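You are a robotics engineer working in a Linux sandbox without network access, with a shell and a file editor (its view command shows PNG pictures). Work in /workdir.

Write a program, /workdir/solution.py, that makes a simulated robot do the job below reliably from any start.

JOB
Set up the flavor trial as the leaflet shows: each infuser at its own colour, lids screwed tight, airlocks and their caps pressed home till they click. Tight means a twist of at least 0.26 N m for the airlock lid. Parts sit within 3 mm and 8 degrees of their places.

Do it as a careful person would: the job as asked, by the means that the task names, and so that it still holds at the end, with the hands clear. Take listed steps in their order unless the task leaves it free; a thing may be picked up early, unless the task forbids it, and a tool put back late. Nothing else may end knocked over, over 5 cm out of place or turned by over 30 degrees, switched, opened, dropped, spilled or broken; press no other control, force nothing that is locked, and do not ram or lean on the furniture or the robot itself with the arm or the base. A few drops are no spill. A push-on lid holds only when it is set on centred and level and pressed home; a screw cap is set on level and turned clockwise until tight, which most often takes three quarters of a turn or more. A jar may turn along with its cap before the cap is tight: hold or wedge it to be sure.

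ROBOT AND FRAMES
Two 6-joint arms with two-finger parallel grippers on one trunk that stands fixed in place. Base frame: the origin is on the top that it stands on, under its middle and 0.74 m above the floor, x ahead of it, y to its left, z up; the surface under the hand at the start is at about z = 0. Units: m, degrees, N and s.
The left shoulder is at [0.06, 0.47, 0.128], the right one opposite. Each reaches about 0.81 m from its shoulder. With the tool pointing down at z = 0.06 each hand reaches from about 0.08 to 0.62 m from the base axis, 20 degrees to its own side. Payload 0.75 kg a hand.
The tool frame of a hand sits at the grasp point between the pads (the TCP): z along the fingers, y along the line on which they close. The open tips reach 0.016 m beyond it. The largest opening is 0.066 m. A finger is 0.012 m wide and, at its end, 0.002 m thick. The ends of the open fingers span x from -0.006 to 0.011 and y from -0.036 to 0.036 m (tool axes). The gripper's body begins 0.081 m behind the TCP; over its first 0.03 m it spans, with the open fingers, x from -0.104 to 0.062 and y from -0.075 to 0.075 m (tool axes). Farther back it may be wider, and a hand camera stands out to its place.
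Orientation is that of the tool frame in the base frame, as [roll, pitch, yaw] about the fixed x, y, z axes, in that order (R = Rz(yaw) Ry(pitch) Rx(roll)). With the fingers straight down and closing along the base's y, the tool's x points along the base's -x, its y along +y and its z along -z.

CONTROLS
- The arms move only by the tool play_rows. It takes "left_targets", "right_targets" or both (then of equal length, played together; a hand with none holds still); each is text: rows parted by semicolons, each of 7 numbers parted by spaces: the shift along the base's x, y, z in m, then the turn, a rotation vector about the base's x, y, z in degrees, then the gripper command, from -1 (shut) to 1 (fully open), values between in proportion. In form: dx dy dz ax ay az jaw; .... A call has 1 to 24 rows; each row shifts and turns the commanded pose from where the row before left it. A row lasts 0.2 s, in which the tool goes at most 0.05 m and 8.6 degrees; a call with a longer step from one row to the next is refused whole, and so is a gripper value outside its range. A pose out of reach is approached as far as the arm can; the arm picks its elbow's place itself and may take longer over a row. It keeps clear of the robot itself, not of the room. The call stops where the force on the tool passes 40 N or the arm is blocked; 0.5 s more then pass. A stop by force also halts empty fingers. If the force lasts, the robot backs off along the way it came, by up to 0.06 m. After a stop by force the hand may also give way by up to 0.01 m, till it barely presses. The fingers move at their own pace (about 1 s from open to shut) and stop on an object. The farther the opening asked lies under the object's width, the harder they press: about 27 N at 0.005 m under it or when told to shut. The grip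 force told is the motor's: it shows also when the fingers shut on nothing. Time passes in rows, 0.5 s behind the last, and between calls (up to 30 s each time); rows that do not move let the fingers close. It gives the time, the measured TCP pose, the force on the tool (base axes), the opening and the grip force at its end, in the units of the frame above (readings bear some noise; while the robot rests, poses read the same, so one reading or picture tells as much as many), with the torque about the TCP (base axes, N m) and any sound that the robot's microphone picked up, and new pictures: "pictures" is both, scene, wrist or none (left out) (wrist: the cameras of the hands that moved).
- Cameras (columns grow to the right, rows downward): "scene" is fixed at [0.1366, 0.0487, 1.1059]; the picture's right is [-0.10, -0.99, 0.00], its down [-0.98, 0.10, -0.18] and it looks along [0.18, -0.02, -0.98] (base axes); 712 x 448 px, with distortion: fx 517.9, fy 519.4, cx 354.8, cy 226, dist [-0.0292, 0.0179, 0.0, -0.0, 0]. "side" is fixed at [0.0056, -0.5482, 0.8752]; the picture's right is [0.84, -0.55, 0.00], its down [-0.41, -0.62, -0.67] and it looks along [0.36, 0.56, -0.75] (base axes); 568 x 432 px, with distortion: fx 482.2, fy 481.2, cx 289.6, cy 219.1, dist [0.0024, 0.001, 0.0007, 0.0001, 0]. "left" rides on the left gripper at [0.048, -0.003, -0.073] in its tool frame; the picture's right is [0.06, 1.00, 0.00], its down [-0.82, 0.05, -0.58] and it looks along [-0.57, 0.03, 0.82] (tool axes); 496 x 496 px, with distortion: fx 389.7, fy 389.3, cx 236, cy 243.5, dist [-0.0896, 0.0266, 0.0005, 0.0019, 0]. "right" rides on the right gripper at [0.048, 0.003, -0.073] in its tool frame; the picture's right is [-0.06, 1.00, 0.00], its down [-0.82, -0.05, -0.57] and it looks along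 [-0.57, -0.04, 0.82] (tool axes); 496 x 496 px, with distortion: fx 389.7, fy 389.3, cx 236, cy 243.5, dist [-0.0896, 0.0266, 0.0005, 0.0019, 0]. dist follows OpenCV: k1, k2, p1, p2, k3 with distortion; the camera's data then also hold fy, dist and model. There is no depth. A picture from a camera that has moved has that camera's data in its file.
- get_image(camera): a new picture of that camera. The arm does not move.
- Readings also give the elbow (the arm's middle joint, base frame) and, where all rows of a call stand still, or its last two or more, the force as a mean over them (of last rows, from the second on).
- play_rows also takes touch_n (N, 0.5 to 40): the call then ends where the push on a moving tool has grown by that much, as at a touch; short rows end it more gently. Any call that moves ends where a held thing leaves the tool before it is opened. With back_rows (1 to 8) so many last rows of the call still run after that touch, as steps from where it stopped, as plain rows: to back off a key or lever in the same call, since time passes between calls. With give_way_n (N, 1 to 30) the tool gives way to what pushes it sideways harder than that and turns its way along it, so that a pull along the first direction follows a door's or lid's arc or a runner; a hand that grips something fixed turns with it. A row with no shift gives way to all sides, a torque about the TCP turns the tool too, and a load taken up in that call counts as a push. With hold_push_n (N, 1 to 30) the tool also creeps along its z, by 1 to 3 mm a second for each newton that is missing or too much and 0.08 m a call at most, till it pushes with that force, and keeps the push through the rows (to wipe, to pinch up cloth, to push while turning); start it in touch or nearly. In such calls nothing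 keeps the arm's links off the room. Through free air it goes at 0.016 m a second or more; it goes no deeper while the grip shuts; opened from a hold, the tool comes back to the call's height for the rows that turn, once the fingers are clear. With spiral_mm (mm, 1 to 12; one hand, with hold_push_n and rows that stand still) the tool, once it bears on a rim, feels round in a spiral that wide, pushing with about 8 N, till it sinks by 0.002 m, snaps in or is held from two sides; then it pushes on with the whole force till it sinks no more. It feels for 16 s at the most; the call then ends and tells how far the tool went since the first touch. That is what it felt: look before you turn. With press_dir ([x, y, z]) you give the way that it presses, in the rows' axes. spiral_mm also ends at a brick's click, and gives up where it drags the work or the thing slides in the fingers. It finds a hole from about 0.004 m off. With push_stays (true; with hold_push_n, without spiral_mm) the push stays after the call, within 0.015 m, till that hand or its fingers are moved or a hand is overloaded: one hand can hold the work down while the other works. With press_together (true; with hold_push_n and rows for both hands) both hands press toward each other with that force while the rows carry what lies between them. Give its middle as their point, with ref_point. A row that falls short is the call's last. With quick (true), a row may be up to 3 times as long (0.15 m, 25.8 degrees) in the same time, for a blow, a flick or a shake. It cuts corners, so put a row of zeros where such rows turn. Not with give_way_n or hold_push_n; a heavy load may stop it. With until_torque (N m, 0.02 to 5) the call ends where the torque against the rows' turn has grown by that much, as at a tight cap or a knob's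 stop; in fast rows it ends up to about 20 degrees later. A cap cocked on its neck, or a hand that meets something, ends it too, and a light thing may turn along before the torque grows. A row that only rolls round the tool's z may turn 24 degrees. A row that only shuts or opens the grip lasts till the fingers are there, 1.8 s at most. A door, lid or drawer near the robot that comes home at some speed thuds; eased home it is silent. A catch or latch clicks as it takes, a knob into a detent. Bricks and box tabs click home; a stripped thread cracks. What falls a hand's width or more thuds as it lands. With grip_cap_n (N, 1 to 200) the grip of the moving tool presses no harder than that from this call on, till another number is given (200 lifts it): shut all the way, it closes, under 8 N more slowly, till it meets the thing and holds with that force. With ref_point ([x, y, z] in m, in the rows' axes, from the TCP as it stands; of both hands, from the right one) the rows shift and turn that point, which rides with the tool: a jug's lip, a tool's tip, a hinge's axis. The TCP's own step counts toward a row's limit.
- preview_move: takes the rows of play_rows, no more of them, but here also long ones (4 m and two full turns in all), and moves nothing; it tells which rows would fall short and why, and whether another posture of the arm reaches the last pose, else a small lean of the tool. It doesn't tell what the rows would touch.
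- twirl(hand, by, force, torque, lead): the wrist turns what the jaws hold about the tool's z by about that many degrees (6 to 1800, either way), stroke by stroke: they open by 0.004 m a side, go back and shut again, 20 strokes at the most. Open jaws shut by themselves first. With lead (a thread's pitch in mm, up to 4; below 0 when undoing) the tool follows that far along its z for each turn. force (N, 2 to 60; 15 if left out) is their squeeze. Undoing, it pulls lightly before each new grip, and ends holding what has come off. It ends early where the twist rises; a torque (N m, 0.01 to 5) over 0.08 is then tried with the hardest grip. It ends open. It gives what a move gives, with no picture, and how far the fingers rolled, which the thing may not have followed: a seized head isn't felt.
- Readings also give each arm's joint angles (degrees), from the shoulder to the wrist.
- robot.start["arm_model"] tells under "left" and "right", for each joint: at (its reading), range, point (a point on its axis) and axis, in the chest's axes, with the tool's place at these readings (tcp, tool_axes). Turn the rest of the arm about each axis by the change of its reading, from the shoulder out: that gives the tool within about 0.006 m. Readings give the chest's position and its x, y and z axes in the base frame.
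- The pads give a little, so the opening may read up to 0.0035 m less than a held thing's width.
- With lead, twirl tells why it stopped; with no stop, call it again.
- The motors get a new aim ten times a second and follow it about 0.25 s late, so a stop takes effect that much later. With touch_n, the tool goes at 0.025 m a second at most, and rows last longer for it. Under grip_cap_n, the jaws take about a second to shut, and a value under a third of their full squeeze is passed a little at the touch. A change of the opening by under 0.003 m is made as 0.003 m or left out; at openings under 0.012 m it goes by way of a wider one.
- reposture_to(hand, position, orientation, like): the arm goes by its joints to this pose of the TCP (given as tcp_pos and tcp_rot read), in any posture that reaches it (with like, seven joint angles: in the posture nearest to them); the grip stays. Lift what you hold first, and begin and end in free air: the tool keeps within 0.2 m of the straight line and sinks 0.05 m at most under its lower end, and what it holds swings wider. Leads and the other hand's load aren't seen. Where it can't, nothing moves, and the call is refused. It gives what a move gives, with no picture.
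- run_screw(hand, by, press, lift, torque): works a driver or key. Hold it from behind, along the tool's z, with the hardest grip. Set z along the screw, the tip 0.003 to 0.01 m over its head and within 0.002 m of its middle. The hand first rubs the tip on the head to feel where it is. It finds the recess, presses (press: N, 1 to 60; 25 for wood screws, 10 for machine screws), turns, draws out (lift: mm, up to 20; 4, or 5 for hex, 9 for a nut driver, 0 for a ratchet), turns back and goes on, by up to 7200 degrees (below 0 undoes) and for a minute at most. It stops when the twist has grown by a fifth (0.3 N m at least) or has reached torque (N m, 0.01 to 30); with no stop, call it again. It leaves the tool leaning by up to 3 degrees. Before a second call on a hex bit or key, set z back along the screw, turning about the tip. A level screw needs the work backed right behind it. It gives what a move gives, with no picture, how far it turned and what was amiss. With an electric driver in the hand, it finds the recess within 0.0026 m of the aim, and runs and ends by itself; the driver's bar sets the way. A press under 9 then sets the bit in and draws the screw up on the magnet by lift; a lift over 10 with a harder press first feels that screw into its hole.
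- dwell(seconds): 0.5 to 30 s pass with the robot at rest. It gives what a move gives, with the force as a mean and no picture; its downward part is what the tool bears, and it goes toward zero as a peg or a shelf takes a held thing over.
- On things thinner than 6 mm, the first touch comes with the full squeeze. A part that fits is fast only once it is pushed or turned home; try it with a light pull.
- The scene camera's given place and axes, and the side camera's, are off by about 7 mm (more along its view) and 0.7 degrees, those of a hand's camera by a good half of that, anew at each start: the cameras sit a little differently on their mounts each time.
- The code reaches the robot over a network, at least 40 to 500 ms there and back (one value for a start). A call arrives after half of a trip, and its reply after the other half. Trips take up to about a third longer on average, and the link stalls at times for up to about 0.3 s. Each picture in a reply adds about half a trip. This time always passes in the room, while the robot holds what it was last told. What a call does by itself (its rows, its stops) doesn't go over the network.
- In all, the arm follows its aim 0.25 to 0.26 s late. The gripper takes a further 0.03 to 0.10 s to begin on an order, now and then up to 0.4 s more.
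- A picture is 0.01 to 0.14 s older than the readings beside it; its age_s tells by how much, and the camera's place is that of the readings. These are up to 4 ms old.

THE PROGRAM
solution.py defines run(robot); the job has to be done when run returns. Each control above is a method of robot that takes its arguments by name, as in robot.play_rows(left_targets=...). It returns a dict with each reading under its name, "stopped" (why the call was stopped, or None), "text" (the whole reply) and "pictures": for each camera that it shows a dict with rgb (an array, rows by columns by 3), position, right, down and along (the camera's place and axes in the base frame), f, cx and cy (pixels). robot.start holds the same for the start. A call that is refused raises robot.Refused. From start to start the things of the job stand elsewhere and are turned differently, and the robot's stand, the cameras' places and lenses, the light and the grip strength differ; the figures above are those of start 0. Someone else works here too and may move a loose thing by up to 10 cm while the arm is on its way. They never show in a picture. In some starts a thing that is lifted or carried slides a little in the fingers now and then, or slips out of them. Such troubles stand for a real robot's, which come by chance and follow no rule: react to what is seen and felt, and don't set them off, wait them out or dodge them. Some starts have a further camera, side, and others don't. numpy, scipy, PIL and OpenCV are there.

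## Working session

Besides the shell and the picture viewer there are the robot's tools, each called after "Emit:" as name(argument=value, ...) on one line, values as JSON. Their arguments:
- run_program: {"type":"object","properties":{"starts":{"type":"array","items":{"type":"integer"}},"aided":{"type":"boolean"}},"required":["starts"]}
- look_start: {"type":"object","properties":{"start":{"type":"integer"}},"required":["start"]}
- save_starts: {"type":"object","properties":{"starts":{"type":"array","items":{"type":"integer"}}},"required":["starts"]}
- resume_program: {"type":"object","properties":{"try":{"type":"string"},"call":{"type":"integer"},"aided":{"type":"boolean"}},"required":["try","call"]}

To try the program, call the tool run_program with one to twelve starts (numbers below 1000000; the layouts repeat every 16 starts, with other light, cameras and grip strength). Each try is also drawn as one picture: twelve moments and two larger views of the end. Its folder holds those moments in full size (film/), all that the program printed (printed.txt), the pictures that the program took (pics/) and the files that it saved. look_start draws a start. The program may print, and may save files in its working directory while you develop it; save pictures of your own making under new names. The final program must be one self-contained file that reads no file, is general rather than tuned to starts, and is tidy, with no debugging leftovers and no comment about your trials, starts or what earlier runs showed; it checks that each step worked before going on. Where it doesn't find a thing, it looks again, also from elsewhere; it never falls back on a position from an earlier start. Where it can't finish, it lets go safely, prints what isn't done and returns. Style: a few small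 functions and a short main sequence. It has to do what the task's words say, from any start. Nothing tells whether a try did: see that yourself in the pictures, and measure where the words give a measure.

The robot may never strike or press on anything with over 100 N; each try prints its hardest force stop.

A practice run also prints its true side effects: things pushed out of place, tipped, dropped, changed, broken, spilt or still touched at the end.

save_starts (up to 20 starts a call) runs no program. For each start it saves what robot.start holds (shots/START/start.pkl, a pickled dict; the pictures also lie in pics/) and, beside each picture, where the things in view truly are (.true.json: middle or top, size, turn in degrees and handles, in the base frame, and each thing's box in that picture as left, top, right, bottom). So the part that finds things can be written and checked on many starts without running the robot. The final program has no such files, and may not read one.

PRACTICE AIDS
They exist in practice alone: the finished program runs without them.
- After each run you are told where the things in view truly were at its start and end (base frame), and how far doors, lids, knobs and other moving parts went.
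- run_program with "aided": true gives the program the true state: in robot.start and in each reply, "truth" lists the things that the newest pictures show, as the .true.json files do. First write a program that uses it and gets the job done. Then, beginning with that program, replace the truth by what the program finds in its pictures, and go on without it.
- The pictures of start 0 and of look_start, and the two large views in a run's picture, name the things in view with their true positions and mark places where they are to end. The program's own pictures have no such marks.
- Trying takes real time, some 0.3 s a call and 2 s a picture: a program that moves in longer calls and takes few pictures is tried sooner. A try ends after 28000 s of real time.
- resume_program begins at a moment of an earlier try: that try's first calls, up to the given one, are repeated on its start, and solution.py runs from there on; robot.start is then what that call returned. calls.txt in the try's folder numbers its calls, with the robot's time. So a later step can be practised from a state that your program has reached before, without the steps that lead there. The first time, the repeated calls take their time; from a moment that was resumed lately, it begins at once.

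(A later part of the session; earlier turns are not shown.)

```bash
cd /workdir && cat src/15_shapes.py src/17_parts.py src/20_sight.py
```

```text
# ---------------------------------------------------------------- shapes and their edges

def ring(radius, z, x=0.0, y=0.0):
    a = np.linspace(0, 2 * np.pi, int(16 + 1000 * radius), endpoint=False)
    c, s = np.cos(a), np.sin(a)
    return np.c_[x + radius * c, y + radius * s, z + 0 * a, -s, c, 0 * a]


def stroke(a, b, step=0.004):
    a, b = np.array(a), np.array(b)
    n = int(norm(b - a) / step) + 1
    return np.c_[a + (b - a) * (np.arange(n)[:, None] + 0.5) / n, np.tile(unit(b - a), (n, 1))]


def rectangle(x0, x1, y0, y1, z, step=0.006):
    corners = [(x0, y0, z), (x1, y0, z), (x1, y1, z), (x0, y1, z)]
    return np.vstack([stroke(corners[k - 1], corners[k], step) for k in range(4)])


def turned_edges(walls, rings, eye, glass=False):
    """Points and directions of the edges that a stack of cylinders (radius, from, to) shows to an eye."""
    edges = [ring(*r) for r in rings]
    for radius, z0, z1 in walls:
        graze = np.arccos(min(radius / norm(eye[:2]), 1))
        for a in bearing(eye) + np.array([-graze, graze]) if graze else ():
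            x, y = radius * np.cos(a), radius * np.sin(a)
            foreshortening = norm(unit(eye - (x, y, (z0 + z1) / 2))[:2]) + 0.01
            edges.append(stroke((x, y, z0), (x, y, z1), min(radius / 3, 0.004) / foreshortening))
    edges = np.vstack(edges)
    rays = edges[:, None, :3] + unit(eye - edges[:, None, :3]) * np.geomspace(0.001, 0.08, 16)[:, None]
    hidden = np.zeros(len(edges), bool)
    for radius, z0, z1 in () if glass else walls:
        hidden |= ((norm(rays[..., :2]) < radius - 0.0003) & (rays[..., 2] > z0) & (rays[..., 2] < z1)).any(1)
    return edges[~hidden]


def finger_edges(eye=None):
    """The outline that the open fingers show to the hand's camera, in the tool frame."""
    corners = np.array([[-0.0109, 0.033, -0.0355], [-0.0023, 0.033, 0.0145], [0.008, 0.033, 0.0145], [0.0144, 0.0389, -0.0105]])
    return np.vstack([stroke(a * side, b * side, 0.0015) for side in ([1, 1, 1], [1, -1, 1]) for a, b in zip(corners, corners[1:])])


# ---------------------------------------------------------------- the things of the job

@dataclass(frozen=True)
class Block:
    """The holder or the rack."""
    name: str
    half: tuple
    height: float
    holes: tuple           # radius, height, x, y
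    tags: tuple = ()       # x from, x to, y from, y to
    radius: float = 0.0
    least: float = 0.3

    def edges(self, eye=None):
        x, y = self.half
        return np.vstack([rectangle(-x, x, -y, y, self.height, 0.01), *(ring(*hole) for hole in self.holes),
                          *(rectangle(*tag, self.height) for tag in self.tags)])

    def outline(self):
        x, y = self.half
        return np.array(list(product((-x, x), (-y, y), (0, self.height))))


@dataclass(frozen=True)
class Kind:
    """A kind of round part."""
    name: str
    walls: tuple           # cylinders: radius, from, to
    rings: tuple           # round edges: radius, height
    hold: float            # the height at which the pads take it,
    depth: float           # and how far beyond the TCP that lies
    entry: float           # the height of its foot over the table when it meets its place,
    inside: float          # when it is surely in,
    release: float         # when it is let go,
    seat: float            # and when it is home
    tilts: tuple           # the ways in which it may come to rest: degrees from upright
    least: float = 0.4     # the poorest match of edges that counts as seeing it
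    glass: bool = False
    stem: float = 0.0      # the length of a thin end under it
    half: tuple = (0.0, 0.0)

    @property
    def radius(self):
        return max(wall[0] for wall in self.walls)

    @property
    def height(self):
        return max(edge[1] for edge in self.rings)

    def edges(self, eye):
        return turned_edges(self.walls, self.rings, eye, self.glass)

    def turned_over(self, pose):
        return pose @ shift(z=self.stem + self.height) @ pitch(np.pi)

    def outline(self):
        rings = [*self.rings, *((r, z) for r, *ends in self.walls for z in ends)]
        return np.vstack([ring(*r)[::3, :3] for r in rings])


SLOTS = [(-0.1184, 0.0042), (-0.0231, 0.0042), (0.0722, 0.0042), (0.1393, 0.0042)]
WELL = 3
HOLDER = Block("holder", (0.165, 0.042), 0.034, tuple((0.027 if k < WELL else 0.0073, 0.0324, *xy) for k, xy in enumerate(SLOTS)),
               tuple((x - 0.0301, x + 0.0301, -0.0416, -0.0278) for x, _ in SLOTS[:WELL]))
RACK = Block("rack", (0.1145, 0.0185), 0.022, ())

JAR = Kind("jar", ((0.0263, 0.008, 0.075),), ((0.0212, 0.0955), (0.0241, 0.0955), (0.0243, 0.005)),
           hold=0.068, depth=0.005, entry=0.034, inside=0.02, release=0.008, seat=0.008, tilts=(0, 90), least=0.3, glass=True)
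INFUSER = Kind("infuser", ((0.0195, 0, 0.044), (0.0239, 0.044, 0.047)), ((0.0195, 0), (0.0239, 0.044), (0.0239, 0.047), (0.0172, 0.047)),
               hold=0.0455, depth=0.001, entry=0.1035, inside=0.086, release=0.078, seat=0.0595, tilts=(0, 86, 180))
LID = Kind("lid", ((0.0282, 0, 0.0172), (0.0098, 0.0172, 0.022)),
           ((0.0282, 0), (0.0249, 0), (0.0282, 0.0172), (0.0098, 0.0172), (0.0098, 0.022), (0.0066, 0.022)),
           hold=0.0095, depth=0.0085, entry=0.1065, inside=0.1043, release=0.098, seat=0.092, tilts=(0, 90, 180))
BODY = Kind("airlock body", ((0.0175, 0.025, 0.078), (0.0036, 0.001, 0.015)), ((0.0175, 0.025), (0.0175, 0.078)),
            hold=0.056, depth=0.007, entry=0.114, inside=0.106, release=0.1, seat=0.097, tilts=(90, 55, 120, 180), least=0.37, stem=0.025)
BELL = Kind("airlock bell", ((0.0103, 0, 0.0375),), ((0.0103, 0), (0.0068, 0), (0.0103, 0.0375)),
            hold=0.028, depth=0.0105, entry=0.175, inside=0.167, release=0.16, seat=0.135, tilts=(0, 90, 180))
CAP = Kind("airlock cap", ((0.021, 0, 0.0113),), ((0.0213, 0), (0.019, 0), (0.0207, 0.0113)),
           hold=0.0065, depth=0.0105, entry=0.175, inside=0.173, release=0.168, seat=0.167, tilts=(0, 90, 180))
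THERMOMETER = Kind("thermometer", ((0.0052, 0, 0.024), (0.007, 0.024, 0.118), (0.0065, 0.118, 0.126)), ((0.0065, 0.118), (0.0065, 0.126)),
                   hold=0.1, depth=0.011, entry=0.034, inside=0.02, release=0.008, seat=0.008, tilts=(90,), least=0.25)
# From close by a body is clear as glass, so other edges tell where it is: on the table its collar, in the fingers its tube,
# in a stack the lid under it.
CUP = replace(BODY, walls=((0.018, 0.025, 0.078),), rings=((0.018, 0.078), (0.0166, 0.078)), least=0.14, glass=True)
CLOSE_UP = {BODY: replace(BODY, walls=(*CUP.walls, (0.0048, 0.002, 0.015), (0.0074, 0.019, 0.023)),
                          rings=(*CUP.rings, (0.0178, 0.025), (0.0075, 0.0163)), least=0.28)}
IN_HAND = {BODY: replace(CUP, walls=(*CUP.walls, (0.0166, 0.027, 0.078), (0.005, 0.03, 0.072), (0.0038, 0.001, 0.013)),
                         rings=(*CUP.rings, (0.0172, 0.025), (0.005, 0.072), (0.0034, 0.072)), least=0.25)}
IN_STACK = {BODY: replace(CUP, rings=(*CUP.rings, (0.0282, 0.013), (0.0098, 0.018)), least=0.22)}
# The ends of a jar look alike end on. From the side, its neck and its thick foot tell them apart.
FALLEN_JAR = replace(JAR, walls=((0.0264, 0.002, 0.075), (0.0222, 0.015, 0.07), (0.0244, 0.08, 0.095)),
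                     rings=((0.0235, 0), (0.0262, 0.005), (0.0237, 0.0955)))
ORDER = (JAR, INFUSER, LID, BODY, BELL, CAP, THERMOMETER)
GOES_ON = {INFUSER: JAR, LID: INFUSER, BODY: LID, BELL: BODY, CAP: BODY}
FLAVOURS = ("yellow", "purple", "green")


@dataclass(eq=False)
class Thing:
    kind: Kind
    look: str
    pose: np.ndarray = None
    slot: int = None
    done: bool = False
    likeness: float = 0.0    # how much it looked like itself from afar
    stops: int = 0           # how often it has been put down on the way

    def middle(self):
        return self.pose @ shift(z=self.kind.height / 2)


def resting(kind, pose, tilt):
    """A part with its middle over a pose on the table, and its top tipped toward x by tilt degrees."""
    pose = pose @ pitch(tilt * DEG) @ shift(z=-kind.height / 2)
    return shift(z=-apply(pose, kind.outline())[:, 2].min()) @ pose


# ---------------------------------------------------------------- pictures

class View:
    """A picture together with the pose of its camera."""

    def __init__(self, picture, pose=None):
        self.rgb, self.picture = picture["rgb"], picture
        axes = Rotation.from_matrix(np.array([picture[k] for k in ("right", "down", "along")]).T).as_rotvec()
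        self.pose = motion(np.r_[picture["position"], axes]) if pose is None else pose
        self.open = np.pad(np.ones(np.subtract(self.rgb.shape[:2], 8), np.uint8), 4)
        self.tone = cv2.GaussianBlur(np.log(self.rgb.astype(np.float32) + 40), (0, 0), 1.0)
        gx, gy = (cv2.Sobel(self.tone, -1, k, 1 - k) / 8 for k in (1, 0))
        xx, xy, yy = (gx * gx).sum(2), (gx * gy).sum(2), (gy * gy).sum(2)
        self.faint = max(2.5 * np.sqrt(np.median(xx + yy)), 0.01)
        level = self.faint**2 + 0.5 * (xx + yy + cv2.dilate(xx + yy, np.ones((3, 3))))
        self.grain, self.blurred = np.dstack([(xx - yy) / level, 2 * xy / level]).astype(np.float32), {}

    def project(self, points, pose=np.eye(4)):
        p, (k1, k2, p1, p2, k3) = self.picture, self.picture["dist"]
        c = apply((inv(self.pose) @ pose).astype(np.float32), np.asarray(points, np.float32))
        x, y = (c[..., k] / np.maximum(c[..., 2], 1e-3) for k in (0, 1))
        r = np.minimum(x * x + y * y, 1.5)
        gain = 1 + r * (k1 + r * (k2 + r * k3))
        return np.stack([p["f"] * (x * gain + 2 * p1 * x * y + p2 * (r + 2 * x * x)) + p["cx"],
                         p["fy"] * (y * gain + 2 * p2 * x * y + p1 * (r + 2 * y * y)) + p["cy"]], -1)

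    def without(self, things, margin=9):
        """The same picture, with these things marked as hiding what lies behind them."""
        view = copy(self)
        view.open = self.open.copy()
        for thing in things:
            view.hide(thing.kind.outline(), thing.pose, margin)
        return view

    def hide(self, points, pose, margin=9):
        if apply(inv(self.pose) @ pose, points)[:, 2].min() < 0.01:
            return
        hull = cv2.convexHull(self.project(points, pose).clip(-3000, 3000).astype(np.int32))
        cv2.fillConvexPoly(self.open, hull, 0)
        cv2.polylines(self.open, [hull], True, 0, margin)

    def lay(self, edges, pose):
        """Where edges fall in the picture, their normals there, and which of them are in open sight."""
        uv = self.project(edges[:, :3], pose)
        along = unit(self.project(edges[:, :3] + MM * edges[:, 3:], pose) - uv)
        return uv, along[:, ::-1] * [1, -1], sample(self.open, uv[None])[0] > 0

    def nearest_edge(self, uv, normal, reach):
        """How far along each normal the next edge in the picture lies, and how clear it is (0 to 1)."""
        steps = np.arange(-reach - 1, reach + 1.1, 0.5)
        profile = sample(self.tone, uv[:, None] + normal[:, None] * steps[:, None])
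        slope, steps = norm(profile[:, 2:] - profile[:, :-2]), steps[2:-2]
        before, here, after = slope[:, :-2], slope[:, 1:-1], slope[:, 2:]
        clear = here**2 / (here**2 + self.faint**2) * (here >= np.maximum(before, after))
        at = np.arange(len(uv)), (clear * np.exp(-(steps / reach)**2)).argmax(1)
        fine = 0.25 * (after - before)[at] / np.maximum((2 * here - before - after)[at], 1e-6)
        return steps[at[1]] + fine.clip(-0.5, 0.5), clear[at]

    def agreement(self, uv, normal, blur):
        """How well the picture's edges run along those at uv."""
        if blur not in self.blurred:
            self.blurred[blur] = cv2.GaussianBlur(self.grain, (0, 0), blur) * np.float32(max(1, blur / 1.2))
        double = np.c_[normal[:, 0]**2 - normal[:, 1]**2, 2 * normal[:, 0] * normal[:, 1]].astype(np.float32)
        return np.einsum("knc,nc->kn", sample(self.blurred[blur], uv), double) * sample(self.open, uv)


def sample(image, uv):
    return cv2.remap(image, uv.astype(np.float32), None, cv2.INTER_LINEAR)


@dataclass
class Fit:
    pose: np.ndarray
    match: float
    seen: float
    points: int
    information: np.ndarray
    pivot: np.ndarray

    def evidence(self, chance):
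        """How much speaks for the fit beyond a match by chance: a fair measure between shapes with many edges and with few."""
        return (self.match - chance) * self.points


def fit(view, edges_for, pose, sigma, pivot=np.zeros(3), draws=4000):
    """Moves a shape, within about sigma of its pose, till its edges lie on those of the picture."""
    def placed(x):
        return pose @ motion(x * sigma, pivot)

    def laid(x):
        edges = edges_for((inv(placed(x)) @ view.pose)[:3, 3])
        return edges[:, :3], *view.lay(edges, placed(x))

    rng, x = np.random.default_rng(0), np.zeros(6)
    points, uv, normal, seen = laid(x)
    pixels = np.median(norm(view.project(points, placed(np.eye(6))) - uv), 1) + 1e-6
    cloud = np.vstack([x, rng.uniform(-2.5, 2.5, (draws, 6))])
    for blur in np.geomspace(np.clip(np.sort(pixels)[-2] / 8, 1.5, 5), 1.0, 5) if draws else ():
        score = view.agreement(view.project(points, placed(cloud)), normal, blur).mean(1) - 0.004 * (cloud**2).sum(1)
        best = cloud[np.argsort(-score)[:30]]
        cloud = np.vstack([best, np.repeat(best, 30, 0) + rng.normal(size=(900, 6)) * np.minimum(blur / pixels, 0.6)])
        x = best[0]
        points, uv, normal, seen = laid(x)
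    for reach in (5, 4, 3, 2, 2):
        off, clear = view.nearest_edge(uv, normal, reach)
        slopes = ((view.project(points, placed(x + 0.05 * np.eye(6))) - uv) * normal).sum(2).T / 0.05
        step = np.zeros(6)
        for _ in range(4):
            weight = 0.5 * seen * clear / (1 + (3 * (off - slopes @ step) / reach)**2)
            information = slopes.T @ (slopes * weight[:, None])
            step = np.linalg.solve(information + np.eye(6), slopes.T @ (weight * off) - x)
        x = x + step
        points, uv, normal, seen = laid(x)
    match = view.agreement(uv[None], normal, 0.6).sum() / max(seen.sum(), 12)
    return Fit(placed(x), match, seen.mean(), seen.sum(), information / np.outer(sigma, sigma), shift(*-pivot))
```

```bash
cd /workdir && cat src/30_survey.py src/33_bench.py
```

```text
# ---------------------------------------------------------------- finding things on the table

CELL = 0.002
TABLE = np.stack(np.meshgrid(np.arange(-0.04, 0.72, CELL), np.arange(-0.56, 0.56, CELL), [0.0], indexing="ij"), -1)[:, :, 0]
ROBOT_FEET = norm(abs(TABLE[..., :2]) - (0.06, 0.47)) < 0.12
HUES = {"red": (0.3, -0.18, -0.04), "red in glare": (0.08, -0.17, 0.01), "purple": (0.05, -0.6, -0.2), "yellow": (0, 0.35, -0.04),
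        "green": (-0.5, 0.12, -0.15), "blue": (-0.35, -0.35, 0), "white": (-0.17, -0.24, 0.05), "brown": (0, -0.1, -0.1)}


def colour_of(rgb):
    """Red over green, green over blue and brightness, as logarithms: differences of these ignore exposure and cast."""
    r, g, b = np.moveaxis(np.log(np.float32(rgb) + 8), -1, 0)
    return np.stack([r - g, g - b, 0.35 * (r + g + b) / 3], -1)


def from_above(view, z):
    """The picture laid flat on the level z: its difference from the bare table, and where it shows that level."""
    uv = view.project(TABLE, shift(z=z))
    colour, seen = colour_of(sample(view.rgb, uv)), sample(view.open, uv) > 0
    middle = seen & (norm(TABLE - [0.3, 0, 0]) < 0.4)
    wood = np.median(colour[middle], 0) if middle.any() else 0
    for tolerance in (0.14, 0.07, 0.05):
        bare = np.float32(seen & (norm((colour - wood) * [1, 1, 0.6]) < tolerance))[..., None] + np.full(3, 1e-4, np.float32)
        wood = cv2.blur(bare * np.where(bare > 0.5, colour, wood), (61, 61)) / cv2.blur(bare, (61, 61))
    return (colour - wood) * seen[..., None], seen


def clutter_in(tint, unseen=0):
    """Where things larger than any part stand, or may stand: the leaflet, the robot's own feet, other people's gear."""
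    foreign = cv2.morphologyEx(np.uint8(norm(tint) > 0.14), cv2.MORPH_CLOSE, np.ones((3, 3)))
    cv2.drawContours(foreign, cv2.findContours(foreign, cv2.RETR_EXTERNAL, cv2.CHAIN_APPROX_SIMPLE)[0], -1, 1, -1)
    return cv2.morphologyEx(foreign | unseen, cv2.MORPH_OPEN, np.ones((33, 33)))


def signs_of(look, tint):
    """How much (0 to 1) each spot has the named look."""
    if look == "thin line":
        dark, bright = (cv2.morphologyEx(tint[..., 2], way, np.ones((5, 5))) for way in (cv2.MORPH_BLACKHAT, cv2.MORPH_TOPHAT))
        return (np.maximum(dark, bright) / 0.06 - 0.3).clip(0, 1)
    if look == "glass":
        return (norm(tint) / 0.05 - 0.5).clip(0, 1)
    if look == "edges":
        return (norm(cv2.morphologyEx(tint, cv2.MORPH_GRADIENT, np.ones((2, 2)))) / 0.06 - 0.4).clip(0, 1)
    hues = np.array([hue for name, hue in HUES.items() if name.startswith(look)])
    return (((unit(tint) @ unit(hues).T - 0.75) / 0.15).clip(0, 1) * ((norm(tint)[..., None] / norm(hues) - 0.3) / 0.25).clip(0, 1)).max(-1)


def band(inner, outer):
    return lambda x, y: (np.hypot(x, y) >= inner) & (np.hypot(x, y) < outer)


def oblong(half_length, half_width):
    return lambda x, y: (abs(x) < half_length) & (abs(y) < half_width)


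# For each kind: the level at which it shows best, its shape there, and the turns in degrees that it may have.
FOOTPRINTS = {
    HOLDER: (0.034, lambda x, y: cKDTree(HOLDER.edges()[:, :2]).query(np.stack([x, y], -1))[0] < 0.0035, range(0, 360, 4)),
    RACK: (0.02, oblong(*RACK.half), range(0, 180, 3)),
    LID: (0.015, band(0.011, 0.028), [0]),
    CAP: (0.009, band(0, 0.021), [0]),
    INFUSER: (0.04, band(0.012, 0.024), [0]),
    BODY: (0.018, lambda x, y: (abs(x) < 0.039) & (abs(y) < np.where(x > -0.016, 0.018, 0.005)), range(0, 360, 10)),
    BELL: (0.022, band(0, 0.0115), [0]),
    JAR: (0.095, band(0.021, 0.0255), [0])}


def spot(view, thing, fallen=False, before=None, doubt=0):
    """Where on the table a picture looks most like the thing, and how much.

    What an earlier picture (before) showed too is left out. Each place counts less by the doubt about it.
    """
    kind = thing.kind
    level, inside, turns = (kind.radius, oblong(kind.height / 2, kind.radius), range(0, 180, 6)) if fallen else FOOTPRINTS[kind]
    tint, seen = from_above(view, level)
    if before:
        tint -= from_above(before, level)[0] * seen[..., None]
    blind = cv2.dilate(clutter_in(tint), np.ones((5, 5))) | ~seen | ROBOT_FEET
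    signs = np.float32(signs_of("glass" if fallen and kind.glass else thing.look, tint) * (1 - blind))
    n = int(np.hypot(max(kind.half[0], kind.height / 2), 0.04) / CELL) + 6
    grid = CELL * np.stack(np.meshgrid(np.arange(-n, n + 1), np.arange(-n, n + 1), [0], indexing="ij"), -1)[:, :, 0]
    best = -np.inf, None
    for turn in DEG * np.array(turns):
        shape = inside(*np.moveaxis(apply(spin(-turn), grid), -1, 0)[:2]).astype(np.float32)
        rim = cv2.dilate(shape, np.ones((9, 9))) - cv2.dilate(shape, np.ones((3, 3)))
        score = (cv2.filter2D(signs, -1, shape / shape.sum(), borderType=cv2.BORDER_CONSTANT)
                 - cv2.filter2D(np.maximum(signs, blind / np.float32(2)), -1, rim / rim.sum()) - doubt)
        if score.max() > best[0]:
            best = score.max(), shift(*TABLE.reshape(-1, 3)[score.argmax()]) @ spin(turn)
    return best[0], resting(kind, best[1], 90) if fallen or kind is BODY else best[1]


def read_tags(view, holder):
    """The colours of the tags, pocket by pocket."""
    def colour(x, y):
        line = stroke((x - 0.02, y, HOLDER.height), (x + 0.02, y, HOLDER.height))[:, :3]
        return np.median(colour_of(sample(view.rgb, view.project(line, holder)[None])[0]), 0)[:2]

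    wood = np.median([colour(x, 0.0365) for x, _ in SLOTS[:WELL]], 0)
    tints = [unit(colour(x, -0.0347) - wood) for x, _ in SLOTS[:WELL]]
    return max(permutations(FLAVOURS), key=lambda hues: sum(t @ unit(np.array(HUES[h][:2])) for t, h in zip(tints, hues)))


# ---------------------------------------------------------------- the bench

class Bench:
    """What is known of the table: the things of the job, and all else that the arms must keep clear of."""

    def __init__(self, robot):
        self.robot, self.arms = robot, [Arm(robot, "left"), Arm(robot, "right")]
        self.holder, self.rack, self.thermometer = Thing(HOLDER, "edges"), Thing(RACK, "brown"), Thing(THERMOMETER, "white")
        looks = {LID: ["white"] * 3, INFUSER: FLAVOURS, CAP: ["red"] * 3, BODY: ["white"] * 3, BELL: ["blue"] * 3, JAR: ["thin line"] * 3}
        self.parts = [Thing(kind, look) for kind in looks for look in looks[kind]] + [self.thermometer]
        self.camera_error, self.clutter, self.bare, self.tags, self.tried = np.eye(4), None, None, None, []

    def things(self):
        held = [arm.held for arm in self.arms]
        return [thing for thing in [self.holder, self.rack, *self.parts] if thing.pose is not None and thing not in held]

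    def stack(self, slot):
        return [part for part in self.parts if part.slot == slot and slot is not None]

    def place(self, kind, slot):
        return shift(*apply(self.holder.pose, [*SLOTS[slot], kind.seat]))

    def foresee(self, kind):
        """The bench as it will be when the parts of a kind are due."""
        later, earlier = copy(self), ORDER[:ORDER.index(kind)]
        later.parts = [part for part in self.parts if part.kind not in earlier]
        later.parts += [Thing(each, "", self.place(each, slot), slot) for each in earlier for slot in range(WELL)]
        return later

    def overview(self):
        """The picture of the fixed camera, with the arms out of the way."""
        for arm in self.arms:
            self.park(arm)
        view = View(self.robot.get_image(camera="scene")["pictures"]["scene"])
        view.pose = self.camera_error @ view.pose
        return view

    def survey(self):
        """Finds the holder, the rack and the loose parts with the fixed camera."""
        view = whole = self.overview()
        seen = from_above(view, 0)[1]
        for block in (self.holder, self.rack):
            if block.pose is None:
                block.pose = fit(view, block.kind.edges, spot(view, block)[1], spread(4, 4, 0.1, 0.01, 0.01, 2)).pose
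            self.tags = self.tags or read_tags(view, block.pose)
            view = view.without([block], 3)
        for part in self.parts:
            if part.kind in FOOTPRINTS:
                part.likeness, part.pose = spot(view, part)
                view = view.without([part], 2)
        self.bare = whole.without([part for part in self.parts if part.pose is not None])
        clutter = clutter_in(from_above(view, 0)[0], ~seen)
        inward, outward = (cv2.distanceTransform(np.uint8(area), cv2.DIST_L2, 5) for area in (clutter & seen, 1 - clutter))
        self.clutter = CELL * (inward - outward)

    def lookouts(self):
        """Pictures to search in, with what is known blanked out, each with an earlier one to compare it with, if there is one."""
        view = self.overview()
        yield view.without([part for part in self.things() if part in self.parts], 3), self.bare
        yield view.without(self.things(), 3), None
        for x, y in product((0.25, 0.45), (0, 0.27, -0.27)):
            yield self.glance(np.array([x, y, 0])).without(self.things(), 3), None

    def search(self, part):
        """Finds a part that has gone missing, whichever way up it is."""
        for view, before in self.lookouts():
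            tried = [old.middle()[:2, 3] for old in self.tried if old.kind is part.kind]
            doubt = (self.clutter >= 0) + sum(0.5 * (norm(TABLE[..., :2] - at) < 0.025) for at in tried)
            spots = [spot(view, part, fallen, before, doubt) for fallen in {part.kind not in FOOTPRINTS, True}]
            for likeness, pose in sorted(spots, key=lambda found: -found[0]):
                if likeness > 0.25:
                    self.tried.append(replace(part, pose=pose))
                    if self.inspect(part, pose, tumbled=before is not None):
                        return
        self.tried.clear()
        raise Mishap(f"the {part.kind.name} is not found")

    def check_holder(self):
        """Finds the holder anew if it has been moved."""
        holder, seated, view = self.holder, [part for part in self.parts if part.slot is not None], self.overview()
        fits = [refit(view.without(seated), HOLDER, holder.pose, reach) for reach in (3, 12)] + [refit(view, HOLDER, spot(view, holder)[1], 4)]
        found = max(fits, key=lambda f: f.match)
        if found.match > HOLDER.least and (apart(found.pose, holder.pose) > 0.003 or angle_between(found.pose, holder.pose) > DEG):
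            moved = on_table(found.pose) @ inv(holder.pose)
            for thing in (holder, *seated):
                thing.pose = moved @ thing.pose

    def solids(self, ignore=()):
        """The obstacles as upright boxes with round corners: from the base frame to theirs, then half sizes and corner radius."""
        solids = [(thing.middle(), *thing.kind.half, thing.kind.height / 2, thing.kind.radius) for thing in self.things() if thing not in ignore]
        solids += [(shift(-0.01), 0, 0, 1.0, 0.035), (shift(), 0.04, 0.04, 0.03, 0.005)]
        if self.thermometer.pose is None and not any(arm.held is self.thermometer for arm in self.arms):
            solids.append((self.rack.pose, *RACK.half, 0.135, 0))
        return inv([s[0] for s in solids]), np.array([s[1:] for s in solids])

    def room(self, balls, solids, floor=0.0):
        """The least distance from any of the balls to an obstacle or the floor. An overlap counts more the deeper under a top it is."""
        (points, radii), (frames, sizes) = balls, solids
        beyond = abs(apply(frames, points)) - sizes[:, None, :3]
        gaps = box_distance(box_distance(beyond[..., 0], beyond[..., 1]) - sizes[:, None, 3], beyond[..., 2]) - radii
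        gaps *= 1 + (gaps < 0) * np.maximum(-beyond[..., 2], 0) / 0.03
        inward = cv2.remap(self.clutter, np.float32((points[None, :, 1::-1] - TABLE[0, 0, 1::-1]) / CELL), None, cv2.INTER_LINEAR,
                           borderMode=cv2.BORDER_REPLICATE)[0]
        z = points[:, 2]
        clutter = np.max([-inward, (z - 0.05 - 2 * inward) / np.sqrt(5), z - 0.3], 0)
        return min(gaps.min(), (np.minimum(clutter, z - floor) - radii).min())

    def park(self, arm):
        if not arm.parked:
            outward = -arm.sign * np.pi / 4
            up = arm.raised(arm.pose, 0.3)
            rest = shift(*arm.shoulder[:2]) @ spin(outward) @ shift(0.26, 0, 0.33) @ leaning(0)
            arm.play(arm.line(up) + arm.swing(arm.joints(rest), arm.joints(up)))
            arm.anchor()
            arm.parked = True

    def travel(self, arm, goal):
        """Brings the tool to a pose: up, across at the lowest level that keeps clear, and down."""
        self.park(self.arms[arm is self.arms[0]])
        load = None if arm.held is None else apply(inv(arm.grasp), arm.held.kind.outline())
        solids, above, ways = self.solids(), shift(z=0.015) @ goal, []
        for level in np.arange(0.04, 0.35, 0.025):
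            up, over = arm.raised(arm.pose, level), arm.raised(above, level)
            across = arm.swing(arm.joints(over), arm.joints(up))
            room = min(self.room(arm.balls(arm.forward(q), arm.opening, load), solids) for q in [arm.joints(up), *across])
            ways.append((room - 0.02 * level, arm.line(up) + across + arm.line(arm.raised(above, 0), start=over)))
            if room > 0.025:
                break
        arm.go(max(ways, key=lambda way: way[0])[1])
        arm.aim = arm.q
        arm.go(arm.line(goal))

    def glance(self, point, distance=0.33, along=UP):
        """A wide view of a point on the table, from the hand and the side that have it easiest, and best along a given line."""
        solids, options = self.solids(), []
        for arm, turn, farther in product(self.arms, DEG * np.array([0, -45, 45, -90, 90, 180]), (0, 0.07)):
            heading, far = bearing(point - arm.shoulder) + turn, distance + farther
            wanted = shift(*point[:2], 0.82 * far) @ spin(heading) @ shift(0.048 - 0.57 * far) @ leaning(0)
            pose = arm.raised(wanted, 0)
            cost = work_cost(self, arm, [pose], WIDEST, solids) + abs(turn) + 3 * abs(pose[:3, 1] @ along)
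            options.append((cost + 50 * (apart(pose, wanted) + farther), arm, pose))
        _, arm, pose = min(options, key=lambda option: option[0])
        arm.opening = WIDEST
        self.travel(arm, pose)
        return arm.view()

    def find_thermometer(self):
        """It stands in one end of the rack, unless it has fallen."""
        view = self.glance(self.rack.pose[:3, 3])
        self.refine(view, [self.rack])
        found = max((fit(view, THERMOMETER.edges, shift(*apply(self.rack.pose, [x, 0, 0.003])), spread(3, 3, 1.5, 1, 1, 0.1))
                     for x in (-0.0895, 0.0895)), key=lambda f: f.match)
        self.thermometer.pose = found.pose if found.match > THERMOMETER.least else None

    def refine(self, view, things):
        """Betters the poses of things that happen to be in plain sight."""
        for thing in things:
            if view.lay(thing.kind.edges((inv(thing.pose) @ view.pose)[:3, 3]), thing.pose)[2].mean() > 0.4:
                found = refit(view, thing.kind, thing.pose, 4, draws=1500)
                if found.match > thing.kind.least + 0.15 and found.seen > 0.4:
                    thing.pose = found.pose

    def inspect(self, part, pose, tumbled=False):
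        """Finds out from above which way a part lies: if it has tumbled, also on or against other things. Tells whether it is there."""
        kind, part.pose = part.kind, pose
        at = shift(*part.middle()[:2, 3]) @ spin(bearing(pose[:3, 2]))
        view = self.glance(at[:3, 3], 0.12 + 1.2 * max(kind.height, 2 * kind.radius), pose[:3, 2] * (kind.height < 2 * kind.radius))
        clear = view.without([other for other in self.parts if other is not part and other.pose is not None], 1)
        for tilts, fitter, reach in [(kind.tilts, refit, 10)] + [(range(0, 181, 30), fit_tipped, 12)] * tumbled:
            fits = [(shape, fitter(clear, shape, guess, reach)) for shape, guess in ways_to_lie(kind, at, tilts)]
            shape, best = max(fits, key=lambda pair: pair[1].evidence(kind.least))
            if (found := refit(view, shape, best.pose, 2)).match >= shape.least:
                break
        return self.accept(view, part, found, shape.least)

    def examine(self, view, part, reach, either_way=False):
        """Measures a loose part from close by. Tells whether it is there."""
        shape = CLOSE_UP.get(part.kind, part.kind)
        found = refit(view, shape, part.pose, reach)
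        if found.match < shape.least and (tipped := fit_tipped(view, shape, part.pose)).match > shape.least + 0.1:
            found = tipped
        if either_way and not shape.glass:
            other = refit(view, shape, shape.turned_over(found.pose), reach)
            found = other if other.evidence(0.7 * shape.least) > 1.1 * abs(found.evidence(0.7 * shape.least)) else found
        return self.accept(view, part, found, shape.least)

    def accept(self, view, part, found, least):
        """Takes a fit as the part's pose if it is good enough, and measures the neighbours too."""
        if found.match < least or found.seen < 0.4:
            part.slot = part.pose = None
            return False
        part.pose = found.pose
        loose = [thing for thing in self.things() if thing not in (part, self.holder) and thing.slot is None]
        self.refine(view.without([part]), [thing for thing in loose if apart(thing.middle(), part.middle()) < 0.09 + thing.kind.half[0]])
        return True


def box_distance(a, b):
    return np.hypot(np.maximum(a, 0), np.maximum(b, 0)) + np.minimum(np.maximum(a, b), 0)


def refit(view, kind, pose, reach, draws=4000):
    """Fits a thing that rests on something, within about reach mm of a pose."""
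    if kind in (HOLDER, RACK):
        sigma = spread(reach, reach, 1.5, 0.1, 0.1, reach / 4)
    else:
        sigma = spread(reach, reach, 2, 0.3, 0.3, 0.01) if abs(pose[2, 2]) > 0.9 else spread(2, reach, reach, reach, 3, 0.01)
    return fit(view, kind.edges, pose, sigma, UP * kind.height / 2, draws)


def fit_tipped(view, kind, pose, reach=4):
    """Fits a part that may be raised or propped up on one side."""
    return fit(view, kind.edges, shift(z=reach * MM) @ pose, spread(reach, reach, reach, 10, 10, 0.01), UP * kind.height / 2)


def ways_to_lie(kind, at, tilts):
    """The poses of a part at a place, at these tilts and all turns, each with the shape to look for."""
    for tilt in tilts:
        shape = FALLEN_JAR if kind is JAR and tilt % 180 else replace(kind, least=max(kind.least, 0.36))
        yield from ((shape, resting(kind, at @ spin(turn * DEG), tilt)) for turn in range(0, 360, 30 if tilt % 180 else 360))
```

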